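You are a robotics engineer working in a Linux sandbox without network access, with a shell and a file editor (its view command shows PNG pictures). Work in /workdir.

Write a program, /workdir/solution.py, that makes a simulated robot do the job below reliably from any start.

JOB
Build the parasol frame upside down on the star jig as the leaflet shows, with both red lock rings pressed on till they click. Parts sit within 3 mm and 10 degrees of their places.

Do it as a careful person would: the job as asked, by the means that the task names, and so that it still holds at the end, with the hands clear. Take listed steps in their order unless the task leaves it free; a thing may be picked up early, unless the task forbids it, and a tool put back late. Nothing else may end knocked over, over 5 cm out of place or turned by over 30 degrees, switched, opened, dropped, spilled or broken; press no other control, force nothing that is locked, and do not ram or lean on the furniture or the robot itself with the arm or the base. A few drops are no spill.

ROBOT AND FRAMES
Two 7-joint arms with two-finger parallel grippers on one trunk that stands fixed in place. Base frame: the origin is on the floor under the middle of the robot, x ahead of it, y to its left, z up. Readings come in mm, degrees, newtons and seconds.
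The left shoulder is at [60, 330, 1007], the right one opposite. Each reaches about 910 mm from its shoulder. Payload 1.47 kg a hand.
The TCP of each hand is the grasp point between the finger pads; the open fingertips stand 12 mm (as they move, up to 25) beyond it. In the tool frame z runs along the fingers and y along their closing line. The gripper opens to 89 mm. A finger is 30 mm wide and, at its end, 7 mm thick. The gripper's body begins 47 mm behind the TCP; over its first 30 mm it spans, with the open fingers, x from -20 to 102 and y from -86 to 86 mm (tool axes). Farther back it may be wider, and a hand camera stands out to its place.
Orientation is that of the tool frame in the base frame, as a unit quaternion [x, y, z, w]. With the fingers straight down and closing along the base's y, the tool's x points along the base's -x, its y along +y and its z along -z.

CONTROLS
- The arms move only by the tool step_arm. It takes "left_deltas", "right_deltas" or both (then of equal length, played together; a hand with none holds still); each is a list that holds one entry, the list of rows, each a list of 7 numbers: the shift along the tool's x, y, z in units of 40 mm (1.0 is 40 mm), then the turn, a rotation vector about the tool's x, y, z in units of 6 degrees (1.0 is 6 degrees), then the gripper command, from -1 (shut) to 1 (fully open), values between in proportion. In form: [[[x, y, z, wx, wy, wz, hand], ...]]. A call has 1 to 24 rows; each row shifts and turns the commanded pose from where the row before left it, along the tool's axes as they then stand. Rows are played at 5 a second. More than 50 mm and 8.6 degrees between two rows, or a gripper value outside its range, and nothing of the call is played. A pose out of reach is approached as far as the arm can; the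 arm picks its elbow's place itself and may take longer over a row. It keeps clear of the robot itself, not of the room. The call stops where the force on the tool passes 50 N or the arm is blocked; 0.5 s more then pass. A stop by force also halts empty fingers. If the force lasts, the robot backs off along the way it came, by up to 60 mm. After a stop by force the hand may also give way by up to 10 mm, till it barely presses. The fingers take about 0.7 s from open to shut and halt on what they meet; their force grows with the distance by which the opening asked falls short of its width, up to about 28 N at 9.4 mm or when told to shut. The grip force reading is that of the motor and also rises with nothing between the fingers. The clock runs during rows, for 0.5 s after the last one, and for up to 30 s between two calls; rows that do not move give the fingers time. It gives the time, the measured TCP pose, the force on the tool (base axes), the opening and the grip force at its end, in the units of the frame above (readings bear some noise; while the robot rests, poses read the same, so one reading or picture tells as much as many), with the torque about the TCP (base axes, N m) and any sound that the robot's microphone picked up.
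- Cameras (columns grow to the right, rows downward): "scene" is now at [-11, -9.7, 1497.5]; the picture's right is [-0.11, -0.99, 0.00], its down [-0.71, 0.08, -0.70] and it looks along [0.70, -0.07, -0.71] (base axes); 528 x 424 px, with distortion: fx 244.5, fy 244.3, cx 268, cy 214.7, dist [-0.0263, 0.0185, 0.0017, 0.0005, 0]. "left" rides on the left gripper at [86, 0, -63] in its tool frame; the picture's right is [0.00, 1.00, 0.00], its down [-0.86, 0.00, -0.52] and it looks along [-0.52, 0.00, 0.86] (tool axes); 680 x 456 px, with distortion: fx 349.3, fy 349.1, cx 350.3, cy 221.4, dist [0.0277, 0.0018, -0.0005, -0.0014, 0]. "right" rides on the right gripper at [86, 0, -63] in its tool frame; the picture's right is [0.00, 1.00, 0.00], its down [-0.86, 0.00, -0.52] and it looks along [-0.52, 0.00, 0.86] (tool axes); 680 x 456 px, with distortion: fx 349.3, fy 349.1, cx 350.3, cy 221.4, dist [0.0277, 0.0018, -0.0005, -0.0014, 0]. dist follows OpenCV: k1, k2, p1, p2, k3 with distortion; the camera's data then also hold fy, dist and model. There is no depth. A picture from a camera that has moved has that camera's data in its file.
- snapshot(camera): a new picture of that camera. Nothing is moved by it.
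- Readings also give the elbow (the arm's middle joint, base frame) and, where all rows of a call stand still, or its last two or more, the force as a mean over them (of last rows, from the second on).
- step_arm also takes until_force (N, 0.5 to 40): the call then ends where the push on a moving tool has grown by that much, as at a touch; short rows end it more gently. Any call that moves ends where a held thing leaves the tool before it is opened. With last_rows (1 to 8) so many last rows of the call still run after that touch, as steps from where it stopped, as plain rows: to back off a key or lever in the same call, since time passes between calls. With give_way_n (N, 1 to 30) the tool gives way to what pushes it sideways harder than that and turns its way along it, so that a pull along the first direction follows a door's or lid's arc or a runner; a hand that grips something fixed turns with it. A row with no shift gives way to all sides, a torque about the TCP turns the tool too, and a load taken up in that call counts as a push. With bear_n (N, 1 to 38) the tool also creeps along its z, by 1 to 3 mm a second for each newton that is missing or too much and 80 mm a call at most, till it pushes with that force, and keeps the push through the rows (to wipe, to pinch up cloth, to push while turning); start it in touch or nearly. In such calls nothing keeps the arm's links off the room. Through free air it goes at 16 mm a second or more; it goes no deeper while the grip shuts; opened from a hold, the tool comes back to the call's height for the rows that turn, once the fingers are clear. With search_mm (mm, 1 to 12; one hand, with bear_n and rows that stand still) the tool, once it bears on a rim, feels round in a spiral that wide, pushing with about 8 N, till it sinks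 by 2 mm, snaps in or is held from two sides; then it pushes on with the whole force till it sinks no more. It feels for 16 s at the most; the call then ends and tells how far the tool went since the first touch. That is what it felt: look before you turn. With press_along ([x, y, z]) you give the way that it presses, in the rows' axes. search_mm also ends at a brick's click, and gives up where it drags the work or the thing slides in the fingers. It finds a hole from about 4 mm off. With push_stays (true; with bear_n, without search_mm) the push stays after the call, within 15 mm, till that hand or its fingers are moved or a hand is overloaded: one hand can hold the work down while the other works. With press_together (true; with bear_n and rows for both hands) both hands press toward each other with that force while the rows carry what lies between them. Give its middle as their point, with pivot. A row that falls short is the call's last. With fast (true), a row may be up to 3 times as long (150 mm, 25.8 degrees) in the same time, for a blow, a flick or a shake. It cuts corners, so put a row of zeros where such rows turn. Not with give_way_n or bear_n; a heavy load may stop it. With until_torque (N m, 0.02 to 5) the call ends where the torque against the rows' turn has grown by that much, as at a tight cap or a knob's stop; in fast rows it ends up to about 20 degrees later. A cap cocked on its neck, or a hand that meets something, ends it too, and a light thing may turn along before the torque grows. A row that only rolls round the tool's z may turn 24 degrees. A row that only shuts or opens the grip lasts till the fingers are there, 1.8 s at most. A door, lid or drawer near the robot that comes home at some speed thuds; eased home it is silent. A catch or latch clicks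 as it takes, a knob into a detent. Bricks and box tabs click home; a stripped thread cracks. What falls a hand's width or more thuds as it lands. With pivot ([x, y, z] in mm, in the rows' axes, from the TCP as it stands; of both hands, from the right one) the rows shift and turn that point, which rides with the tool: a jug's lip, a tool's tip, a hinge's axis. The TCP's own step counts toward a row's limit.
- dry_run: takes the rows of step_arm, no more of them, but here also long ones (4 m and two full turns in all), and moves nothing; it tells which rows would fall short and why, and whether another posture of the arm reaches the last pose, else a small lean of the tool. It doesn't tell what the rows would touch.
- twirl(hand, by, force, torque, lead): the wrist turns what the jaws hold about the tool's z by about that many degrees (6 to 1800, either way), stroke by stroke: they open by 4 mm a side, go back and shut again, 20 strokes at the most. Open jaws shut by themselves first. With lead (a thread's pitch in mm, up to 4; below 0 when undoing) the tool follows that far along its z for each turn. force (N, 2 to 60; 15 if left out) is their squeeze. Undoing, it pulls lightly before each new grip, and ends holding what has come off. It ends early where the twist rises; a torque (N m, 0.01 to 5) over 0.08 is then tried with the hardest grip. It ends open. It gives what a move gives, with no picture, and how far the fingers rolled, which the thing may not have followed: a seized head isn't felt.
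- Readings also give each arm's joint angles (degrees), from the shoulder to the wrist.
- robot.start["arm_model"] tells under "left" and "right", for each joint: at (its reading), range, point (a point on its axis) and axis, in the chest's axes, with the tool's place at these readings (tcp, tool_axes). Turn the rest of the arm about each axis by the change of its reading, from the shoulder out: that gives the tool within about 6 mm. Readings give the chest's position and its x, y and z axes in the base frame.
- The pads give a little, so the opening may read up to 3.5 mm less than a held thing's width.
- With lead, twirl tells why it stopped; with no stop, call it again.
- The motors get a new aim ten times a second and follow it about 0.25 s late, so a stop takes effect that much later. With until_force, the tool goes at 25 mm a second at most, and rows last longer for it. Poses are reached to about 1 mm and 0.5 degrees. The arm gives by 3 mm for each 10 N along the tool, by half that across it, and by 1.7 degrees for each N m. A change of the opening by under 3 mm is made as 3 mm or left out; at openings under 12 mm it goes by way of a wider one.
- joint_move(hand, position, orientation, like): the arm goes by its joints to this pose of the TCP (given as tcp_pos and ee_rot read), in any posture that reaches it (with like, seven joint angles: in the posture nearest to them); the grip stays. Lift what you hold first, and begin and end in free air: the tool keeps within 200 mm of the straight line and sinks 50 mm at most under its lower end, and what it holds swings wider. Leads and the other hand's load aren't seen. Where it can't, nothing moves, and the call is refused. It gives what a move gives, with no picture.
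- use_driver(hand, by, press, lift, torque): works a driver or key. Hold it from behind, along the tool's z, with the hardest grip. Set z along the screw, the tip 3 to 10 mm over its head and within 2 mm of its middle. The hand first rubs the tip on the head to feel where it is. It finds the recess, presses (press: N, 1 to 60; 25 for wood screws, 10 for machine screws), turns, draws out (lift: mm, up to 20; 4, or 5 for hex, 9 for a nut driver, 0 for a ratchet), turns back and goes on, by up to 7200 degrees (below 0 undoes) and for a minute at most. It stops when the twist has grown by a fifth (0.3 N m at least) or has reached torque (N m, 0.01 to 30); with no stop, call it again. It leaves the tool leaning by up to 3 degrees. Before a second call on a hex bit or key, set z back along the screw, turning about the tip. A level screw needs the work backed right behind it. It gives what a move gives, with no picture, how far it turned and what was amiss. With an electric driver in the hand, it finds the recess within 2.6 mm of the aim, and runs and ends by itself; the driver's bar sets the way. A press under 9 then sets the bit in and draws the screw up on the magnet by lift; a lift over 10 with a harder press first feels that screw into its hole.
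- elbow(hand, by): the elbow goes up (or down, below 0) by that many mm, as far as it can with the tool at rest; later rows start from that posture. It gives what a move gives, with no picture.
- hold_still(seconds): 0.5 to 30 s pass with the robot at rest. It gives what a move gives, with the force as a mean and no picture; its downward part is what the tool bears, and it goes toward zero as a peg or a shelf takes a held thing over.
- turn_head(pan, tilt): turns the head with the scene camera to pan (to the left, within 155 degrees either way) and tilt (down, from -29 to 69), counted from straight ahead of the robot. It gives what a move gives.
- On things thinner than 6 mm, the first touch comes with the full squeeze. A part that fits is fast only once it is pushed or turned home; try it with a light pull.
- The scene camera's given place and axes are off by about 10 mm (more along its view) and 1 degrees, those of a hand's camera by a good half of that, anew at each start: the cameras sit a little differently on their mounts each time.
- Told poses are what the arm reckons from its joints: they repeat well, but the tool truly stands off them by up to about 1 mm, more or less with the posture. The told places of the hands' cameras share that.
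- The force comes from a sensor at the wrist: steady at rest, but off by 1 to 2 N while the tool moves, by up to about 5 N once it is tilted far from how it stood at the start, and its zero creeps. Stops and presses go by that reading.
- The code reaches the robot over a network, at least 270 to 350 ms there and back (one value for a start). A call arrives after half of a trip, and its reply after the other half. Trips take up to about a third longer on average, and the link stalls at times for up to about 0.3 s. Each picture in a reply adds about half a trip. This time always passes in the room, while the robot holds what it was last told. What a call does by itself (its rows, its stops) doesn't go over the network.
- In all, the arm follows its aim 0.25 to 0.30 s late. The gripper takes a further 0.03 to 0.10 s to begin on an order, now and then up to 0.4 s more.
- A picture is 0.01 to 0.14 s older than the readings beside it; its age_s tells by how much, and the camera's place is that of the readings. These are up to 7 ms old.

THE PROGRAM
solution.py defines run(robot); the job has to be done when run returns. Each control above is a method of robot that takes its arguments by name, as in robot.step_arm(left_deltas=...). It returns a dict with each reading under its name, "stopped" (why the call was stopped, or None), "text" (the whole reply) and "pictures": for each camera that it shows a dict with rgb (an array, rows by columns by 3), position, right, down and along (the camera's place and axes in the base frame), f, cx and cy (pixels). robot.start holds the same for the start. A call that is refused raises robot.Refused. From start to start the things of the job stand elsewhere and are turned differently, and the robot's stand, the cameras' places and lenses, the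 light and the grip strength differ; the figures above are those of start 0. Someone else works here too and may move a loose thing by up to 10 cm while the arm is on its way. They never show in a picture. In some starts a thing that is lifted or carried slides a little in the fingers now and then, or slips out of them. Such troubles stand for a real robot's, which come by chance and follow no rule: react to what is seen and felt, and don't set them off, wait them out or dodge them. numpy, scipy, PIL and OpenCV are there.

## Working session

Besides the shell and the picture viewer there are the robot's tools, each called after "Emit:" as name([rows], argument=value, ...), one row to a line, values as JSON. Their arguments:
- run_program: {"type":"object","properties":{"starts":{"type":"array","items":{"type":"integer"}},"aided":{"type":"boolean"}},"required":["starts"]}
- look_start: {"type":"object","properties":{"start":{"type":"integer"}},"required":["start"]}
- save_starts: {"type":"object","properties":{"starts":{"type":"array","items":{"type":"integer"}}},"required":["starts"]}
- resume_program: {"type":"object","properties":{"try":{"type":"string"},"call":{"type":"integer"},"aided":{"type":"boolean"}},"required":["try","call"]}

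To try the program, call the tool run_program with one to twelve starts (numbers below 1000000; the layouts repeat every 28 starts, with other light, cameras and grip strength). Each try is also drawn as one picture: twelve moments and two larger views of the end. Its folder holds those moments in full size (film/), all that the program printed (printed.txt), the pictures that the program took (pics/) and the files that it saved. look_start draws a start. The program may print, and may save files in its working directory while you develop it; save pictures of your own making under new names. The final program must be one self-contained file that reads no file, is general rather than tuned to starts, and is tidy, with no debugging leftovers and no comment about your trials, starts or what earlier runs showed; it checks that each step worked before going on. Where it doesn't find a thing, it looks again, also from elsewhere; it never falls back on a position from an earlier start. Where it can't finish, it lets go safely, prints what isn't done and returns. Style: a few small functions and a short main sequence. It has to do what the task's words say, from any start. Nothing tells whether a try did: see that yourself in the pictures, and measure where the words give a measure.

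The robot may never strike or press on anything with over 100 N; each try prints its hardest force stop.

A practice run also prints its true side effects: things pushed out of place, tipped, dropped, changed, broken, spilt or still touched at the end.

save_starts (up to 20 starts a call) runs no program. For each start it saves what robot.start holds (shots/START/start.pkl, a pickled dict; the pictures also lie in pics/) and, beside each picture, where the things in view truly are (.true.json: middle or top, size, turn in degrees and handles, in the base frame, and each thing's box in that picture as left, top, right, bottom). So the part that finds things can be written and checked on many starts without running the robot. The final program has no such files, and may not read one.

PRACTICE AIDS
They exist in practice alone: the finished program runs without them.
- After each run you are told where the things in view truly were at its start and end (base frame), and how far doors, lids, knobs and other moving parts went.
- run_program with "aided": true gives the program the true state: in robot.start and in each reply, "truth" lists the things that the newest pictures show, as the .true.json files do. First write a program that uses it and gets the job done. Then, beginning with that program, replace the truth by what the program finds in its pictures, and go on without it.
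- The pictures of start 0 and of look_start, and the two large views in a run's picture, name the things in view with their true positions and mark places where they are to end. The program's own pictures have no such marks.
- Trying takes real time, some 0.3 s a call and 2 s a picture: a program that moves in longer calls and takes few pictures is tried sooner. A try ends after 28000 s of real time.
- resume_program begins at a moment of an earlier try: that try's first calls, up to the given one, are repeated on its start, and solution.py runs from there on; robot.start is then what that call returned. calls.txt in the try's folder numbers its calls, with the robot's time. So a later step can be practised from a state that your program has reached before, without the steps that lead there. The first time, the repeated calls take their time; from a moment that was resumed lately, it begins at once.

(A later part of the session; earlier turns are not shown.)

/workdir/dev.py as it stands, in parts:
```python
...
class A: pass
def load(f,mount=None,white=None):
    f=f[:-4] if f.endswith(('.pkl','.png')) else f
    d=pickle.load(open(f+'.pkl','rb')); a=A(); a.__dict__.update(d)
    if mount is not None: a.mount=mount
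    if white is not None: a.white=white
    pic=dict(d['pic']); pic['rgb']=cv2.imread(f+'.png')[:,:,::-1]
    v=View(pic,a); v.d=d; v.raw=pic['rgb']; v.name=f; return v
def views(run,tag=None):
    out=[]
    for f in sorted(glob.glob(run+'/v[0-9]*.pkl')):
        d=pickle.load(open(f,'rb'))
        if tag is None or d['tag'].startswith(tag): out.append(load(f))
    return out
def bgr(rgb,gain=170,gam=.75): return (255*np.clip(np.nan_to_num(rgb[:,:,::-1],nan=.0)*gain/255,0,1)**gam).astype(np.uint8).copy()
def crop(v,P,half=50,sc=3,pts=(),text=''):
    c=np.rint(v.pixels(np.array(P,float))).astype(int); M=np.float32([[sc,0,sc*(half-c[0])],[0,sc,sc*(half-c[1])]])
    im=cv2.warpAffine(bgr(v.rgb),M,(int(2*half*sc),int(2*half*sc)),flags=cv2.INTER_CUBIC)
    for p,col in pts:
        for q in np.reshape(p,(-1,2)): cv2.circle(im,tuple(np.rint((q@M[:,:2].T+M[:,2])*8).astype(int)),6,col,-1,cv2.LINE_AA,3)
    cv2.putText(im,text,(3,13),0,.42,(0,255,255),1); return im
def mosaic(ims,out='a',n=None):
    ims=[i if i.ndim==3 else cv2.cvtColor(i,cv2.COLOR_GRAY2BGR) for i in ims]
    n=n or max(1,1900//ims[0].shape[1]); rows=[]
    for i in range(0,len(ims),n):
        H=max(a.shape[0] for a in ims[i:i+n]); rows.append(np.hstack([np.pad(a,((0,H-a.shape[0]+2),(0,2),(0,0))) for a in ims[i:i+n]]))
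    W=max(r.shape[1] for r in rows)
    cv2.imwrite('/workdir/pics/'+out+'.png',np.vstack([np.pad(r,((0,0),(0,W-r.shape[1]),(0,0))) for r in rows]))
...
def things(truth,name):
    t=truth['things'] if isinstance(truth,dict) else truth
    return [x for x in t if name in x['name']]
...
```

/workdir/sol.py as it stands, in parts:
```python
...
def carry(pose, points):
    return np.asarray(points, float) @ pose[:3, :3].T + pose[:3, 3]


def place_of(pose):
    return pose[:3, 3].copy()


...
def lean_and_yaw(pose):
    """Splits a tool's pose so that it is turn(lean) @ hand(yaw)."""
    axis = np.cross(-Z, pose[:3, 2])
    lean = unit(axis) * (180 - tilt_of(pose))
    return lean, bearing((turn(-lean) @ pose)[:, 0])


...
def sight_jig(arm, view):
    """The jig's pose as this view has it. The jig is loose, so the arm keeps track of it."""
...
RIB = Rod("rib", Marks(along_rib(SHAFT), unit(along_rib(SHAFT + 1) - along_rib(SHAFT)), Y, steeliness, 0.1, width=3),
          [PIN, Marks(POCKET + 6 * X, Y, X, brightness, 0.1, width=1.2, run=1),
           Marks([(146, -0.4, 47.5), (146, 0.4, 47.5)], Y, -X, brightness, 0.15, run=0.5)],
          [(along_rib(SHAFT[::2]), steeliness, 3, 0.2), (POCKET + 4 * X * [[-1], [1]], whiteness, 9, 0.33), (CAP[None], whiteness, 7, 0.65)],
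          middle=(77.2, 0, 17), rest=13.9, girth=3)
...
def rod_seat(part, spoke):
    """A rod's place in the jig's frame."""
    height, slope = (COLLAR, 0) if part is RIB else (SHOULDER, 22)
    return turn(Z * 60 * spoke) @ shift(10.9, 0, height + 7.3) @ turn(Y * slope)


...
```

View /workdir/runs/026_start1/film.png

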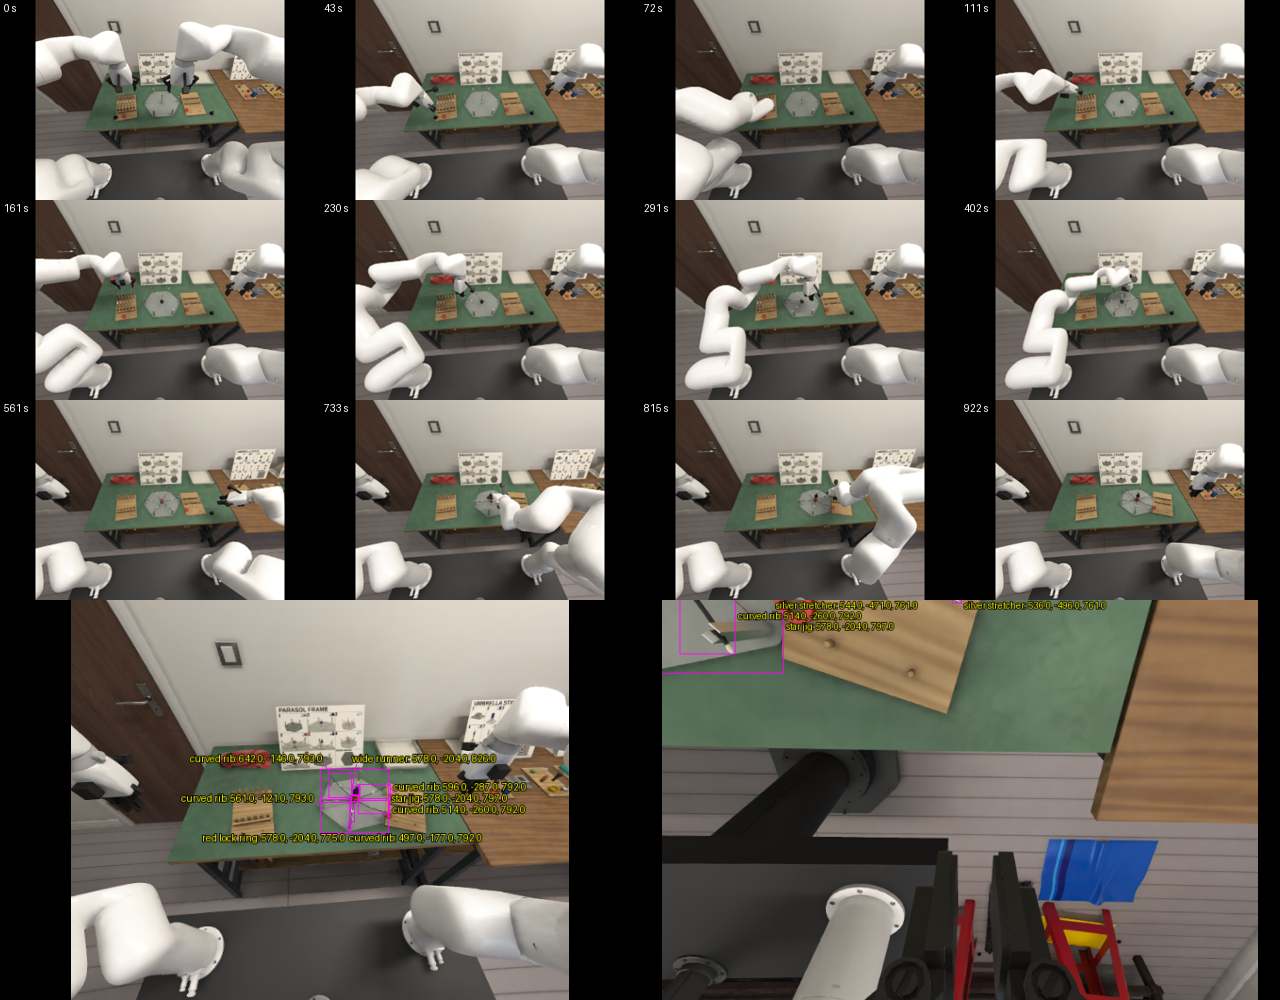

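```bash
cd /workdir && awk '/RES runner/{f=1} f' runs/026_start1/log.txt | cut -c1-190 | head -90; python3 - <<'E'
from dev import *
ims=[]
for s in (4,7,8,9,15,11,14,13):
    v=views(f'runs/026_start{s}','after rib 1')[0]
    a=A(); a.jig=v.d['jig']; jig=sight_jig(a,v); S=jig@rod_seat(RIB,1)
    ims.append(crop(v,carry(S,RIB.middle),half=150,sc=1.55,text=str(s)))
mosaic(ims,'a',4)
E
```

```text
RES runner [([565.0, -65.0, 826.0], 30.0, 0, [808.0, 844.0])] hubs [0, 0]
CHECK runner 275
#276 step_arm right n=13  t=598.5 [493.9, -380.7, 976.9] F [-1.2, -1.1, -0.2] w 88.9 gf 0.1 j [86, -28, -69, 125, 127, -46, -129]  
#277 step_arm right n=4  t=600.2 [494.1, -380.4, 993.9] F [-1.2, -1.3, -0.3] w 88.9 gf 0.1 j [86, -29, -68, 122, 128, -49, -131]  
#278 joint_move right n=0 {'hand': 'right', 'position': [495.6502032355794, -379.83758048831413, 995.0], 'like': [-6.526161120340448, 0.0, 0.0, 100.0, 0.0, 70.0, -0.0], 'orientation': [0.962
#279 step_arm right n=4  t=606.4 [495.5, -379.8, 977.8] F [-1.6, -1.3, 0.1] w 88.9 gf 0.0 j [35, -32, -42, 149, -43, 30, 31]  
#280 look v062 right find stretcher
plan [ -43.91    0.     -1.53 -173.87    0.    -46.59] [ 0.  0.  0.  0. -2.  0.]
#281 step_arm right n=8  t=610.4 [560.4, -268.0, 925.2] F [-1.6, -1.3, -0.1] w 88.9 gf 0.1 j [53, -7, -47, 142, -26, 14, 26]  
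#282 step_arm right n=6  t=612.5 [560.1, -267.7, 827.2] F [-1.5, -1.4, -0.1] w 88.9 gf 0.1 j [29, 12, -17, 145, 18, -6, -8]  
#283 look v063 right pre stretcher
pre [-1.67 -0.96  0.    0.    0.   -0.16] (1.0, 1.0)
#284 step_arm right n=4  t=614.8 [568.8, -255.4, 835.3] F [-6.1, 10.4, 42.2] w 17.2 gf 6.2 j [15, 12, -3, 145, 15, -11, -6]  
#285 step_arm right n=7 {'until_force': 3} t=615.9 [568.0, -254.1, 836.0] F [-5.7, -1.2, 3.9] w 14.8 gf 0.0 j [15, 12, -3, 146, 15, -11, -6] stopped in row 1 (right hand): the force on the t
TROUBLE stretcher the fingers met something on their way down
#286 step_arm right n=2  t=617.9 [567.9, -254.9, 836.0] F [-1.4, -3.3, 0.1] w 25.0 gf 0.2 j [15, 11, -3, 146, 15, -11, -6]  
#287 step_arm right n=8  t=620.4 [569.6, -256.3, 923.3] F [-1.3, -1.3, 0.1] w 25.0 gf 0.0 j [62, -5, -57, 143, -26, 6, 26]  
#288 step_arm right n=9  t=623.5 [532.3, -84.3, 976.3] F [-0.7, -1.5, 0.5] w 88.9 gf 0.1 j [75, -8, -48, 134, -14, 21, 10]  
#289 look v064 right check
#290 step_arm right n=6  t=626.2 [562.1, -76.8, 924.5] F [-0.1, -1.6, 0.5] w 88.9 gf 0.0 j [78, 9, -50, 131, 22, 14, -17]  
#291 look v065 right after stretcher 0
on_spoke [ 3.04 -7.43  0.    0.    0.    2.08] (0.08333333333333333, 0.3333333333333333) 1 0
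eye 0.107154965 [0.48 0.77 0.78]
#292 step_arm right n=12  t=630.4 [489.4, -401.8, 976.4] F [-1.6, -1.1, -0.6] w 88.9 gf 0.0 j [39, -36, -48, 148, -50, 34, 36]  
#293 look v066 right find stretcher
plan [ -43.91    0.     -1.53 -173.87    0.    -46.59] [ 0.  0.  0.  0. -2.  0.]
#294 step_arm right n=8  t=634.6 [560.8, -269.2, 923.7] F [-0.9, -1.1, 0.2] w 88.9 gf 0.0 j [64, -8, -60, 141, -31, 15, 30]  
#295 step_arm right n=6  t=636.7 [560.2, -268.7, 825.8] F [-1.0, -1.3, -0.1] w 88.9 gf 0.0 j [33, 12, -20, 144, 26, -6, -14]  
#296 look v067 right pre stretcher
pre [-1.07 -1.38  0.    0.    0.   -0.  ] (1.0, 1.0)
#297 step_arm right n=4  t=638.9 [564.9, -261.5, 819.5] F [-4.9, 6.1, 23.9] w 16.0 gf 4.0 j [17, 14, -3, 144, 25, -11, -14]  
#298 step_arm right n=7 {'until_force': 3} t=640.3 [564.8, -260.4, 820.1] F [-2.4, -0.4, 1.3] w 14.8 gf 0.4 j [15, 14, -1, 145, 24, -12, -14] stopped in row 3 (right hand): the force on the 
TROUBLE stretcher the fingers met something on their way down
#299 step_arm right n=2  t=641.8 [564.8, -261.5, 819.0] F [-1.2, -1.5, 0.2] w 25.0 gf 0.1 j [15, 14, -1, 145, 24, -12, -14]  
#300 step_arm right n=9  t=644.6 [565.3, -261.5, 923.7] F [-1.4, -1.4, 0.0] w 25.0 gf 0.1 j [126, 8, -116, 143, 18, 8, -8]  
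#301 step_arm right n=8  t=647.8 [524.2, -105.8, 977.3] F [-0.7, -1.5, 0.3] w 88.9 gf 0.1 j [149, 15, -123, 136, 29, 24, -21]  
#302 look v068 right check
#303 step_arm right n=6  t=650.5 [560.2, -75.3, 925.5] F [-0.7, -1.8, 0.4] w 88.9 gf 0.1 j [146, -11, -120, 130, -28, 15, 21]  
#304 look v069 right after stretcher 0
on_spoke [ 0.  0.  0. -0. -0. -0.] (0.0, 0.0) 0 0
eye 0.027025044 [0.87 0.86 0.86]
#305 step_arm right n=12  t=654.7 [489.2, -400.0, 977.7] F [-1.5, -1.1, -0.5] w 88.9 gf 0.1 j [135, 30, -143, 150, 37, 28, -27]  
#306 look v070 right find stretcher
plan [ -43.91    0.     -1.53 -173.87    0.    -46.59] [ 0.  0.  0.  0. -2.  0.]
#307 step_arm right n=8  t=658.6 [567.1, -288.8, 923.9] F [-1.3, -1.1, -0.3] w 88.9 gf 0.2 j [116, 10, -109, 141, 17, 14, -4]  
#308 step_arm right n=6  t=660.9 [565.6, -289.6, 825.6] F [-0.9, -1.1, -0.1] w 88.9 gf 0.1 j [35, 13, -24, 143, 28, -4, -14]  
#309 look v071 right pre stretcher
pre [-1.32 -1.22  0.    0.    0.    0.  ] (1.0, 1.0)
#310 step_arm right n=4  t=663.1 [570.6, -281.7, 819.8] F [-5.0, 6.0, 23.7] w 16.8 gf 3.4 j [18, 15, -6, 143, 28, -11, -15]  
#311 step_arm right n=7 {'until_force': 3} t=664.5 [570.5, -280.6, 820.5] F [-2.9, -0.3, 2.0] w 15.6 gf 0.3 j [18, 14, -5, 144, 28, -12, -15] stopped in row 2 (right hand): the force on the 
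TROUBLE stretcher the fingers met something on their way down
#312 step_arm right n=2  t=665.9 [570.8, -282.0, 819.2] F [-1.5, -1.0, -0.2] w 25.7 gf 0.0 j [17, 15, -5, 144, 27, -12, -15]  
#313 step_arm right n=9  t=668.6 [571.5, -281.7, 924.1] F [-1.3, -1.3, -0.1] w 25.7 gf 0.1 j [118, 8, -110, 142, 17, 8, -5]  
#314 step_arm right n=9  t=672.0 [523.9, -104.3, 977.2] F [-0.6, -1.6, 0.4] w 88.5 gf 0.0 j [146, 16, -120, 136, 32, 24, -23]  
#315 look v072 right check
#316 step_arm right n=7  t=674.8 [529.6, -22.7, 1075.6] F [-0.7, -1.6, 0.5] w 88.5 gf 0.2 j [143, 15, -115, 117, 24, 40, -17]  
#317 look v073 right over
#318 step_arm right n=17  t=679.7 [573.2, -199.6, 927.9] F [-0.5, -0.3, 0.1] w 88.5 gf 0.1 j [84, 20, -74, 119, 29, 47, 48]  
#319 look v074 right cal
#320 step_arm right n=14  t=683.9 [477.4, -150.0, 924.2] F [-1.8, -1.9, 0.3] w 88.5 gf 0.1 j [138, 17, -98, 163, 33, -29, 15]  
#321 step_arm right n=5  t=685.9 [477.5, -149.8, 856.7] F [-2.0, -2.2, 0.3] w 88.5 gf 0.1 j [97, 27, -59, 163, 17, -42, 36]  
#322 look v075 right cal
#323 step_arm right n=15  t=690.3 [609.9, -117.9, 945.2] F [-0.4, -0.6, -0.1] w 88.5 gf 0.0 j [67, 28, -56, 98, 28, 60, -18]  
#324 look v076 right cal
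#325 step_arm right n=15  t=694.7 [528.5, -82.8, 928.9] F [-0.6, -0.7, -0.4] w 88.5 gf 0.1 j [74, 9, -48, 120, 7, 43, -73]  
#326 look v077 right cal
cal [-2.68 -3.77 -1.08  0.52  0.07 -0.69] 786 [ 566.17 -133.98  745.95]
#327 step_arm right n=15  t=699.6 [564.9, -118.0, 925.5] F [-0.8, -1.7, 0.3] w 88.5 gf 0.1 j [82, 5, -58, 134, 15, 13, -12]  
#328 look v078 right after stretcher 0
on_spoke [-0.08  1.52  0.    0.    0.    1.12] (0.0, 0.0) 0 0
eye 0.030574977 [0.39 0.81 0.84]
#329 step_arm right n=12  t=703.5 [496.2, -444.1, 976.7] F [-1.4, -0.7, -0.5] w 88.5 gf 0.1 j [36, -32, -50, 146, -49, 32, 35]  
#330 look v079 right find stretcher
plan [ -43.91    0.     -1.53 -173.87    0.    -46.59] [ 0.  0.  0.  0. -2.  0.]
#331 step_arm right n=8  t=707.6 [569.5, -307.1, 923.7] F [-1.6, -1.1, -0.5] w 88.5 gf 0.1 j [56, -5, -55, 140, -29, 15, 32]  
#332 step_arm right n=6  t=709.7 [568.9, -307.0, 825.6] F [-1.2, -1.0, -0.4] w 88.5 gf 0.1 j [32, 13, -27, 144, 8, -5, 5]  
#333 look v080 right pre stretcher
pre [-0.78 -1.41  0.    0.    0.   -0.07] (1.0, 1.0)
#334 step_arm right n=4  t=711.9 [573.8, -297.7, 819.9] F [-6.7, 8.3, 25.9] w 17.2 gf 4.5 j [24, 15, -18, 144, 8, -11, 5]  
#335 step_arm right n=7 {'until_force': 3} t=713.3 [572.8, -296.9, 819.5] F [-4.4, -0.5, 2.9] w 15.2 gf 0.1 j [23, 15, -17, 145, 7, -12, 5] stopped in row 2 (right hand): the force on the to
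TROUBLE stretcher the fingers met something on their way down
#336 step_arm right n=2  t=715.2 [572.7, -296.7, 819.7] F [-1.2, -1.2, -0.5] w 25.4 gf 0.0 j [24, 15, -17, 145, 8, -12, 5]  
#337 step_arm right n=9  t=717.9 [575.1, -298.3, 924.3] F [-1.3, -0.9, -0.3] w 25.4 gf 0.1 j [76, -8, -75, 140, -41, 13, 42]  
#338 step_arm right n=9  t=721.0 [530.6, -149.9, 976.7] F [-0.5, -1.5, 0.0] w 88.9 gf 0.0 j [83, -22, -62, 137, -41, 27, 30]  
#339 look v081 right check
#340 step_arm right n=8  t=724.2 [530.0, -22.6, 1076.5] F [-0.5, -1.4, 0.6] w 88.9 gf 0.0 j [106, -16, -67, 116, -24, 41, 17]  
#341 look v082 right over
#342 step_arm right n=17  t=729.2 [573.0, -214.3, 928.9] F [-0.8, -0.6, -0.2] w 88.9 gf 0.0 j [82, 17, -74, 120, 26, 46, 49]  
#343 look v083 right cal
#344 step_arm right n=14  t=733.5 [478.5, -163.0, 924.5] F [-2.1, -2.3, 0.3] w 88.9 gf 0.0 j [139, 18, -100, 164, 32, -29, 17]  
```

View /workdir/pics/a.png

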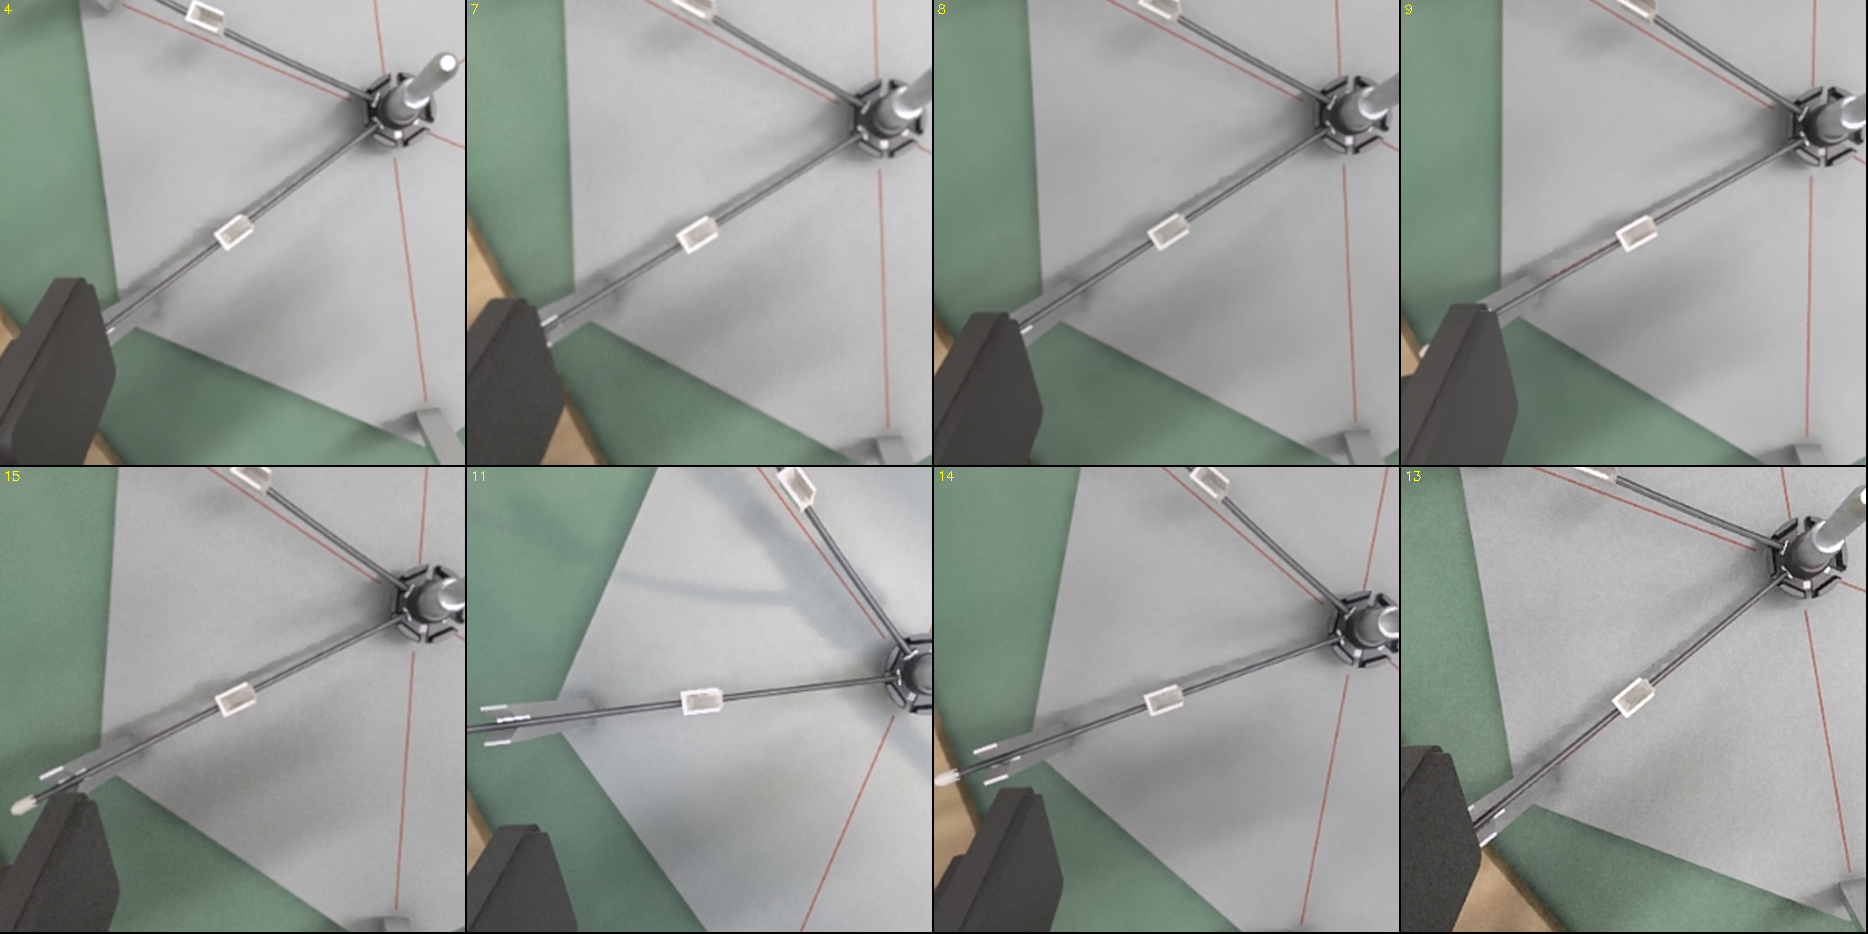

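```bash
cd /workdir && for s in 3 12 5; do echo == $s; grep -B9 -m1 TROUBLE runs/026_start$s/log.txt | cut -c1-230; done; echo; grep -B6 "TROUBLE stretcher" runs/026_start5/log.txt | cut -c1-230; echo == 13;  grep -B5 "TROUBLE" runs/026_start13/log.txt | cut -c1-200; grep -c joint_move runs/026_start*/log.txt
```

```text
== 3
#45 step_arm left n=5  t=109.6 [599.3, 102.8, 842.1] F [0.5, 0.4, -0.4] w 88.8 gf 0.1 j [147, -48, -110, 108, -68, 56, 67]  
#46 look v013 left pre rib
pre [-0.55  0.85  0.    0.    0.   -0.1 ] (1.0, 1.0)
#47 step_arm left n=4  t=112.0 [598.4, 103.0, 817.5] F [0.2, 0.3, -0.4] w 14.9 gf 0.0 j [148, -50, -113, 109, -70, 54, 68]  
#48 step_arm left n=7 {'until_force': 3} t=114.4 [598.8, 102.8, 797.4] F [0.3, 0.5, -0.3] w 14.9 gf 0.0 j [149, -52, -115, 109, -73, 52, 70]  
#49 step_arm left n=2  t=115.9 [598.8, 103.0, 797.3] F [0.3, 0.6, -0.2] w 2.4 gf 24.9 j [149, -52, -115, 109, -73, 52, 70]  
#50 step_arm left n=7  t=118.2 [599.2, 103.1, 857.2] F [0.1, 0.3, -0.5] w 2.4 gf 24.9 j [146, -48, -108, 108, -66, 57, 65]  
#51 step_arm left n=12  t=121.2 [644.6, -18.2, 924.4] F [0.3, 0.6, -0.8] w 2.4 gf 25.0 j [175, -71, -91, 69, -88, 95, 86]  
#52 step_arm left n=5  t=122.3 [644.7, -16.9, 931.0] F [-0.1, 0.7, -0.2] w 2.4 gf 24.8 j [175, -70, -91, 69, -87, 95, 86]  
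TROUBLE rib the left arm did not get to [645. -18. 995.]
== 12
#100 look v023 left pre rib
pre [-1.18 -0.36  0.    0.    0.    0.12] (1.0, 1.0)
#101 step_arm left n=4  t=224.4 [599.8, 313.9, 815.8] F [0.2, 0.0, -0.2] w 15.2 gf 0.1 j [-130, -30, 130, 119, 38, 36, -24]  
#102 step_arm left n=7 {'until_force': 3} t=226.8 [600.2, 313.6, 796.1] F [0.4, 0.1, -0.2] w 15.2 gf 0.0 j [-132, -32, 133, 119, 42, 34, -26]  
#103 step_arm left n=2  t=228.3 [599.9, 313.5, 795.9] F [0.5, 0.1, -0.4] w 2.2 gf 24.3 j [-132, -32, 133, 119, 42, 34, -26]  
#104 step_arm left n=7  t=230.7 [599.4, 313.0, 855.9] F [0.2, 0.1, -0.2] w 2.2 gf 25.0 j [-126, -26, 125, 119, 32, 40, -20]  
#105 step_arm left n=24  t=236.4 [518.3, 174.5, 924.0] F [0.2, 0.1, -0.4] w 2.2 gf 24.8 j [-117, -11, 134, 114, 6, 62, -116]  
#106 step_arm left n=14  t=239.8 [471.5, 95.7, 924.6] F [0.3, 0.0, -0.3] w 2.2 gf 24.3 j [-146, -12, 175, 108, 1, 72, -176]  
#107 step_arm left n=5  t=241.7 [471.4, 95.7, 994.7] F [0.2, -0.3, -0.4] w 2.2 gf 24.8 j [-142, -9, 172, 100, 1, 82, -176]  
TROUBLE rib it found no way there; nothing moved
== 5
#11 step_arm left n=16  t=29.7 [490.4, 17.8, 946.6] F [0.0, 0.0, 0.1] w 88.8 gf 0.0 j [48, 7, -12, 114, 2, 50, -2]  
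#12 look v003 left cal
#13 step_arm left n=15  t=34.0 [474.9, 105.4, 929.6] F [0.1, 0.0, 0.1] w 88.8 gf 0.1 j [43, -5, -15, 132, 1, 41, 66]  
#14 look v004 left cal
cal [-0.61  0.27 -3.22  0.04  0.88 -0.73] 771 [446.99  33.59 744.44]
#15 step_arm left n=16  t=39.1 [386.3, 379.7, 1026.2] F [0.5, -0.3, 0.3] w 88.8 gf 0.1 j [35, -65, -46, 150, -25, 60, -32]  
#16 look v005 left find notch
#17 step_arm left n=10  t=43.6 [190.9, 395.7, 965.0] F [0.7, -0.1, 0.3] w 88.8 gf 0.2 j [-70, -40, -20, 162, 26, 102, -139]  
#18 step_arm left n=4  t=44.9 [191.2, 395.6, 979.0] F [0.7, -0.2, 0.3] w 88.8 gf 0.0 j [-69, -42, -20, 161, 26, 104, -136]  
TROUBLE notch the left arm did not get to [191. 396. 995.]

#355 step_arm right n=7 {'until_force': 3} t=760.8 [527.7, -255.6, 781.8] F [0.5, -0.1, 0.3] w 15.2 gf 0.0 j [58, 30, -60, 142, -64, -25, 76]  
#356 step_arm right n=2  t=762.2 [527.7, -255.7, 781.8] F [0.4, -0.2, 0.2] w 1.9 gf 24.5 j [58, 30, -61, 142, -64, -25, 76]  
#357 step_arm right n=7  t=764.5 [526.9, -256.0, 841.9] F [0.3, 0.0, 0.2] w 1.9 gf 24.0 j [64, 23, -69, 131, -111, -22, 120]  
#358 step_arm right n=24  t=770.2 [420.9, -5.4, 926.4] F [0.4, -0.2, 0.1] w 1.9 gf 24.1 j [68, 42, -50, 78, -144, -75, 68]  
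#359 step_arm right n=7  t=772.5 [395.1, 56.0, 925.8] F [0.4, -0.3, 0.1] w 1.9 gf 24.3 j [61, 52, -40, 58, -142, -86, 48]  
#360 step_arm right n=5  t=774.4 [394.9, 55.0, 996.1] F [0.5, -0.1, 0.1] w 1.9 gf 24.4 j [44, 51, 2, 38, -172, -95, 68]  
TROUBLE stretcher it found no way there; nothing moved
== 13
#201 step_arm left n=6  t=436.8 [415.0, 228.2, 828.3] F [-0.2, -0.1, -0.2] w 62.7 gf 0.2 j [98, -22, -103, 144, 32, 46, -128]  
#202 look v045 left pre ring
pre [-0.19  0.36  0.    0.    0.    0.31] 0.031327877
#203 step_arm left n=4  t=439.0 [414.8, 228.4, 798.2] F [-0.4, -0.3, 0.0] w 40.6 gf 0.0 j [105, -28, -111, 144, 28, 41, -128]  
#204 step_arm left n=7 {'until_force': 3} t=441.3 [415.1, 228.7, 784.2] F [-0.9, 0.2, 0.2] w 40.6 gf 0.0 j [108, -30, -115, 144, 27, 38, -128] stopped in row 7 (left hand): the force on the tool chang
TROUBLE ring the fingers met something on their way down
--
#222 step_arm left n=6  t=481.2 [412.0, 216.1, 828.8] F [-0.3, -0.7, -0.1] w 62.7 gf 0.1 j [-56, -36, 97, 147, -12, 40, 112]  
#223 look v051 left pre ring
pre [-0.04 -0.39  0.    0.    0.    1.48] 0.030308964
#224 step_arm left n=4  t=483.4 [412.0, 216.2, 799.1] F [-0.1, -0.6, -0.2] w 40.6 gf 0.0 j [-63, -39, 105, 147, -10, 35, 114]  
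#225 step_arm left n=7 {'until_force': 3} t=485.2 [411.1, 216.2, 789.3] F [-0.1, -0.2, -0.2] w 40.6 gf 0.0 j [-65, -40, 108, 147, -9, 34, 114] stopped in row 5 (left hand): the force on the tool chang
TROUBLE ring the fingers met something on their way down
--
#243 step_arm left n=6  t=527.2 [415.2, 215.4, 829.0] F [-0.2, -0.3, -0.1] w 62.7 gf 0.0 j [-4, 24, 44, 122, -44, 85, 162]  
#244 look v057 left pre ring
pre [ 0.25 -0.09  0.    0.    0.   -0.17] 0.027993206
#245 step_arm left n=4  t=529.4 [415.8, 214.5, 798.3] F [-0.4, -0.1, -0.2] w 40.6 gf 0.0 j [-3, 29, 42, 122, -47, 83, 165]  
#246 step_arm left n=7 {'until_force': 3} t=531.2 [416.3, 215.3, 790.4] F [-0.4, -0.6, 0.4] w 40.6 gf 0.0 j [-2, 30, 41, 122, -48, 82, 166] stopped in row 5 (left hand): the force on the tool changed 
TROUBLE ring the fingers met something on their way down
--
#264 step_arm left n=6  t=571.5 [418.8, 226.7, 828.2] F [-0.7, -0.4, -0.2] w 62.7 gf 0.1 j [34, 21, -39, 124, 44, 81, -158]  
#265 look v063 left pre ring
pre [ 0.27  0.62  0.    0.    0.   -0.65] 0.031774554
#266 step_arm left n=4  t=573.7 [419.3, 227.8, 798.9] F [-0.9, -0.1, -0.3] w 40.6 gf 0.1 j [33, 26, -39, 124, 48, 80, -162]  
#267 step_arm left n=7 {'until_force': 3} t=575.4 [419.2, 227.4, 790.7] F [-1.3, -0.1, 0.8] w 40.6 gf 0.0 j [33, 27, -38, 124, 48, 79, -162] stopped in row 5 (left hand): the force on the tool changed
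TROUBLE ring the fingers met something on their way down
runs/026_start1/log.txt:1
runs/026_start11/log.txt:3
runs/026_start12/log.txt:0
runs/026_start13/log.txt:0
runs/026_start14/log.txt:2
runs/026_start15/log.txt:1
runs/026_start3/log.txt:0
runs/026_start4/log.txt:1
runs/026_start5/log.txt:3
runs/026_start7/log.txt:0
runs/026_start8/log.txt:1
runs/026_start9/log.txt:0
```

```bash
cd /workdir && python3 - <<'E'
import pickle,json
s=pickle.load(open('shots/0/start.pkl','rb'))
for h in ('left','right'):
    print(h, s['arm_model'][h])
print([k for k in s])
print(s['chest position'],s['chest axes'])
E
grep -h -B1 -A1 joint_move runs/026_start*/log.txt runs/025_start*/log.txt | sed -E 's/\{.*\}//' | cut -c1-170 | head -70
```

```text
left {'at': [-29.43, 7.68, -13.04, 100.0, 1.81, 72.54, 137.09], 'range': [[-175.0, 175.0], [-116.0, 118.0], [-175.0, 175.0], [-3.0, 181.0], [-175.0, 175.0], [-95.0, 178.0], [-175.0, 175.0]], 'point': [[60.0, 330.0, 0.0], [60.0, 330.0, 0.0], [94.1, 349.2, 290.4], [132.4, 384.5, 283.5], [390.4, 620.9, 254.5], [390.4, 620.9, 254.5], [446.1, 672.6, 157.5]], 'axis': [[0.0, 0.0, -1.0], [-0.4914, 0.8709, 0.0], [-0.1164, -0.0657, -0.991], [-0.6735, 0.7386, 0.0302], [-0.6987, -0.6493, 0.3004], [-0.6808, 0.7325, 0.0], [0.0002, 0.0002, 1.0]], 'slides': [False, False, False, False, False, False, False], 'tcp': [446.0, 672.6, 7.7], 'tool_axes': [[-1.0, 0.0001, 0.0002], [0.0001, 1.0, -0.0002], [-0.0002, -0.0002, -1.0]]}
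right {'at': [57.8, -22.95, -19.55, 112.22, -7.54, 89.47, -140.26], 'range': [[-175.0, 175.0], [-116.0, 118.0], [-175.0, 175.0], [-3.0, 181.0], [-175.0, 175.0], [-95.0, 178.0], [-175.0, 175.0]], 'point': [[60.0, -330.0, 0.0], [60.0, -330.0, 0.0], [-0.9, -426.7, 269.8], [38.3, -397.5, 289.1], [308.5, -185.9, 363.2], [308.5, -185.9, 363.2], [367.1, -137.2, 266.3]], 'axis': [[0.0, 0.0, 1.0], [-0.8462, 0.5329, 0.0], [-0.2078, -0.33, 0.9208], [-0.6332, 0.7629, 0.1305], [0.7688, 0.6395, -0.0081], [-0.6395, 0.7688, -0.0006], [0.0014, 0.0003, -1.0]], 'slides': [False, False, False, False, False, False, False], 'tcp': [367.3, -137.2, 116.5], 'tool_axes': [[-1.0, -0.0003, -0.0014], [-0.0003, 1.0, 0.0003], [0.0014, 0.0003, -1.0]]}
['stopped', 'text', 'clock', 'left_tcp_pos', 'left_ee_rot', 'left_ft_force', 'left_torque', 'left_width', 'left_finger_force', 'left_joint angles', 'left_elbow', 'right_tcp_pos', 'right_ee_rot', 'right_ft_force', 'right_torque', 'right_width', 'right_finger_force', 'right_joint angles', 'right_elbow', 'chest position', 'chest axes', 'head pan, tilt', 'pictures', 'arm_model']
[0.0, 0.1, 1007.0] [[1.0, 0.0004, 0.0], [-0.0004, 1.0, 0.0], [0.0, 0.0, 1.0]]
#277 step_arm right n=4  t=600.2 [494.1, -380.4, 993.9] F [-1.2, -1.3, -0.3] w 88.9 gf 0.1 j [86, -29, -68, 122, 128, -49, -131]  
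#278 joint_move right n=0  t=604.6 [495.6, -379.8, 995.3] F [-1.4, -0.8, -0.2] w 88.9 gf 0.1 j [36, -34, -41, 147, -42, 33, 31]  
#279 step_arm right n=4  t=606.4 [495.5, -379.8, 977.8] F [-1.6, -1.3, 0.1] w 88.9 gf 0.0 j [35, -32, -42, 149, -43, 30, 31]  
--
#208 step_arm left n=5  t=427.4 [570.6, -3.8, 995.1] F [-0.8, -0.2, 0.1] w 32.4 gf 28.0 j [-12, 8, 40, 126, -49, 0, 42]  
#209 joint_move left n=0  t=428.5 [570.6, -3.9, 995.0] F [-0.7, -0.3, 0.1] w 32.4 gf 28.0 j [-12, 8, 40, 126, -49, 0, 42]  
#210 step_arm left n=6  t=430.5 [570.8, -4.0, 896.7] F [-0.5, -0.2, 0.1] w 32.4 gf 28.4 j [3, 22, 25, 114, -124, 2, 113]  
--
#271 step_arm right n=4  t=570.9 [505.3, -329.1, 994.9] F [0.2, 0.2, 0.3] w 88.9 gf 0.1 j [98, -34, -70, 122, 121, -53, -126]  
#272 joint_move right n=0  t=575.2 [506.6, -328.9, 994.5] F [0.3, 0.2, 0.4] w 88.9 gf 0.0 j [44, -32, -43, 146, -42, 33, 30]  
#273 step_arm right n=4  t=576.8 [506.7, -329.0, 978.1] F [0.1, 0.0, 0.6] w 88.9 gf 0.1 j [44, -30, -44, 147, -42, 29, 31]  
--
#437 step_arm right n=5  t=900.9 [509.3, -51.0, 995.1] F [0.1, 0.4, 0.5] w 88.9 gf 0.0 j [-16, -2, 43, 119, -160, -12, 158]  
#438 joint_move right n=0  t=905.0 [508.5, -50.8, 994.6] F [0.5, 0.6, 0.6] w 88.9 gf 0.1 j [27, -8, 0, 147, -23, -9, 20]  
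#439 step_arm right n=5  t=906.9 [508.6, -50.9, 925.4] F [0.4, 0.5, 0.8] w 88.9 gf 0.0 j [13, 3, 20, 150, 3, -24, -3]  
--
#272 step_arm right n=4  t=577.6 [545.1, -242.3, 995.5] F [0.0, 0.5, 0.3] w 88.9 gf 0.1 j [-102, -34, 84, 111, -122, -53, 130]  
#273 joint_move right n=0  t=582.0 [545.5, -242.2, 995.3] F [0.0, 0.4, 0.4] w 88.9 gf 0.0 j [-31, -19, 41, 139, 26, 26, -19]  
#274 step_arm right n=4  t=583.7 [545.6, -242.5, 978.4] F [0.0, 0.2, 0.7] w 88.9 gf 0.1 j [-31, -17, 42, 141, 26, 23, -19]  
--
#447 step_arm right n=5  t=928.6 [610.1, 80.7, 995.0] F [0.4, 0.8, 0.3] w 22.4 gf 0.0 j [-115, -48, 117, 72, -107, -48, 132]  
#448 joint_move right n=0  t=931.8 [609.8, 80.2, 993.6] F [0.5, 0.6, 0.5] w 22.4 gf 0.1 j [-10, 28, 49, 106, -53, 14, 34]  
#449 step_arm right n=6  t=933.9 [610.0, 80.1, 890.4] F [0.6, 0.7, 0.3] w 22.4 gf 0.1 j [8, 34, 24, 104, -76, 2, 59]  
--
#48 step_arm left n=4  t=115.1 [493.7, 353.7, 995.6] F [-0.6, -0.1, -0.5] w 88.7 gf 0.1 j [-90, 30, 113, 123, 126, -50, -129]  
#49 joint_move left n=0  t=119.4 [495.0, 354.1, 994.5] F [-0.4, -0.3, -0.2] w 88.7 gf 0.1 j [38, -34, -41, 148, -42, 34, 30]  
#50 step_arm left n=4  t=121.1 [495.1, 353.5, 978.3] F [-0.5, -0.3, -0.5] w 88.7 gf 0.0 j [38, -32, -42, 149, -43, 30, 31]  
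--
#42 step_arm left n=5  t=102.1 [454.9, -12.3, 995.4] F [0.6, 0.5, 0.1] w 88.8 gf 0.0 j [17, -2, 21, 120, -169, -13, 168]  
#43 joint_move left n=0  t=106.4 [454.1, -12.9, 994.8] F [0.4, 0.4, 0.1] w 88.8 gf 0.2 j [40, -10, -1, 149, -8, -9, 7]  
#44 step_arm left n=6  t=108.5 [454.7, -11.9, 866.6] F [0.7, 0.6, 0.1] w 88.8 gf 0.1 j [34, 14, 7, 151, 3, -36, -3]  
--
#26 step_arm left n=4  t=55.1 [193.3, 394.3, 995.4] F [0.7, -0.1, 0.2] w 88.8 gf 0.1 j [-66, -45, -22, 160, 26, 106, -132]  
#27 joint_move left n=0  t=58.5 [521.3, 209.9, 1076.5] F [0.5, 0.3, 0.2] w 88.8 gf 0.2 j [-16, -25, 27, 132, 19, 40, -14]  
#28 look v006 left over
--
#367 step_arm right n=4  t=792.3 [417.4, 7.3, 994.8] F [0.4, -0.2, -0.1] w 88.8 gf 0.1 j [110, 22, -86, 108, -138, -45, 143]  
#368 joint_move right n=0  t=796.7 [416.4, 7.9, 994.8] F [0.4, -0.2, 0.0] w 88.8 gf 0.1 j [2, -19, 41, 140, 27, 26, -20]  
#369 step_arm right n=4  t=798.4 [416.9, 7.7, 977.5] F [0.5, -0.2, 0.1] w 88.8 gf 0.1 j [2, -17, 42, 141, 27, 23, -20]  
--
#503 step_arm right n=5  t=1077.9 [441.0, 31.5, 994.7] F [0.1, -0.1, 0.2] w 22.6 gf 0.0 j [45, 2, -8, 114, -156, -21, 149]  
#504 joint_move right n=0  t=1083.2 [441.3, 30.5, 995.0] F [0.4, -0.1, 0.2] w 22.6 gf 0.0 j [0, -13, 48, 139, 62, 8, -56]  
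#505 step_arm right n=6  t=1085.5 [441.0, 30.4, 890.3] F [0.1, 0.0, 0.3] w 22.6 gf 0.0 j [36, 8, 12, 125, 150, -2, -151]  
--
#45 step_arm left n=4  t=106.6 [436.3, 305.6, 994.9] F [-0.2, -1.2, -0.3] w 88.7 gf 0.0 j [-50, -24, 37, 131, -147, -41, 146]  
#46 joint_move left n=0  t=111.3 [444.1, 307.0, 994.8] F [-0.3, -1.3, -0.2] w 88.7 gf 0.1 j [-34, -48, 36, 156, 46, 40, -33]  
#47 step_arm left n=4  t=113.0 [444.1, 307.1, 978.3] F [-0.3, -1.1, -0.1] w 88.7 gf 0.1 j [-34, -46, 38, 157, 47, 37, -34]  
--
#47 step_arm left n=4  t=112.1 [544.8, 260.7, 995.5] F [-0.7, -0.1, -0.6] w 88.8 gf 0.1 j [-104, -36, 82, 112, -119, -55, 129]  
#48 joint_move left n=0  t=116.1 [544.8, 260.5, 994.8] F [-0.6, -0.2, -0.4] w 88.8 gf 0.0 j [-35, -20, 43, 139, 30, 27, -22]  
#49 step_arm left n=4  t=117.7 [545.2, 260.6, 977.8] F [-0.4, 0.0, 0.0] w 88.8 gf 0.1 j [-35, -18, 44, 141, 29, 24, -22]  
--
#455 step_arm right n=5  t=950.3 [659.4, -66.5, 994.8] F [0.3, -0.8, -0.1] w 22.4 gf 0.0 j [-5, 35, 52, 85, 117, -39, -129]  
#456 joint_move right n=0  t=955.0 [659.0, -66.4, 994.9] F [0.4, -0.1, 0.0] w 22.4 gf 0.0 j [-18, 18, 42, 113, -54, 12, 46]  
#457 step_arm right n=6  t=957.0 [659.7, -66.1, 890.3] F [0.1, -0.3, 0.0] w 22.4 gf 0.1 j [-3, 28, 22, 109, -93, 5, 83]  
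```

```bash
cd /workdir && python3 - <<'E'
from dev import *
ims=[]
for s,n in ((13,5),(11,1)):
  for v in views(f'runs/026_start{s}','pre ring')[:n]:
    ims.append(bgr(v.rgb)); print(v.name, lean_and_yaw(v.tool), place_of(v.tool))
mosaic(ims,'a',3)
for s in (13,12,14):
  for v in views(f'runs/026_start{s}'):
    if v.d['truth']:
        t=things(v.d['truth'],'holder')
        if t: print(t); break
E
```

```text
runs/026_start13/v045 (array([-44.63,   6.71,   0.  ]), np.float64(-98.43388565833716)) [415.  228.2 828.3]
runs/026_start13/v051 (array([ 40.03, -20.59,   0.  ]), np.float64(62.906176925084175)) [412.  216.1 828.8]
runs/026_start13/v057 (array([44.83,  5.18, -0.  ]), np.float64(96.84624567625816)) [415.2 215.4 829. ]
runs/026_start13/v063 (array([-36.26,  26.86,   0.  ]), np.float64(-126.31497917959898)) [418.8 226.7 828.2]
runs/026_start13/v069 (array([-42.71, -14.17,   0.  ]), np.float64(-71.58028805386037)) [412.8 227.5 828.6]
runs/026_start11/v045 (array([ -2.99, -44.87,   0.  ]), np.float64(-3.7232253114192004)) [625.  223.5 829.4]
[{'name': 'stretcher holder', 'centre': [585.0, -209.0, 752.0], 'size': [170.0, 250.0, 24.0], 'yaw': -98.0, 'tilt': 0, 'foot_top_z': [740.0, 763.0]}, {'name': 'curved rib holder', 'centre': [592.0, 367.0, 775.0], 'size': [170.0, 250.0, 70.0], 'yaw': -87.0, 'tilt': 0, 'foot_top_z': [740.0, 810.0]}]
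```

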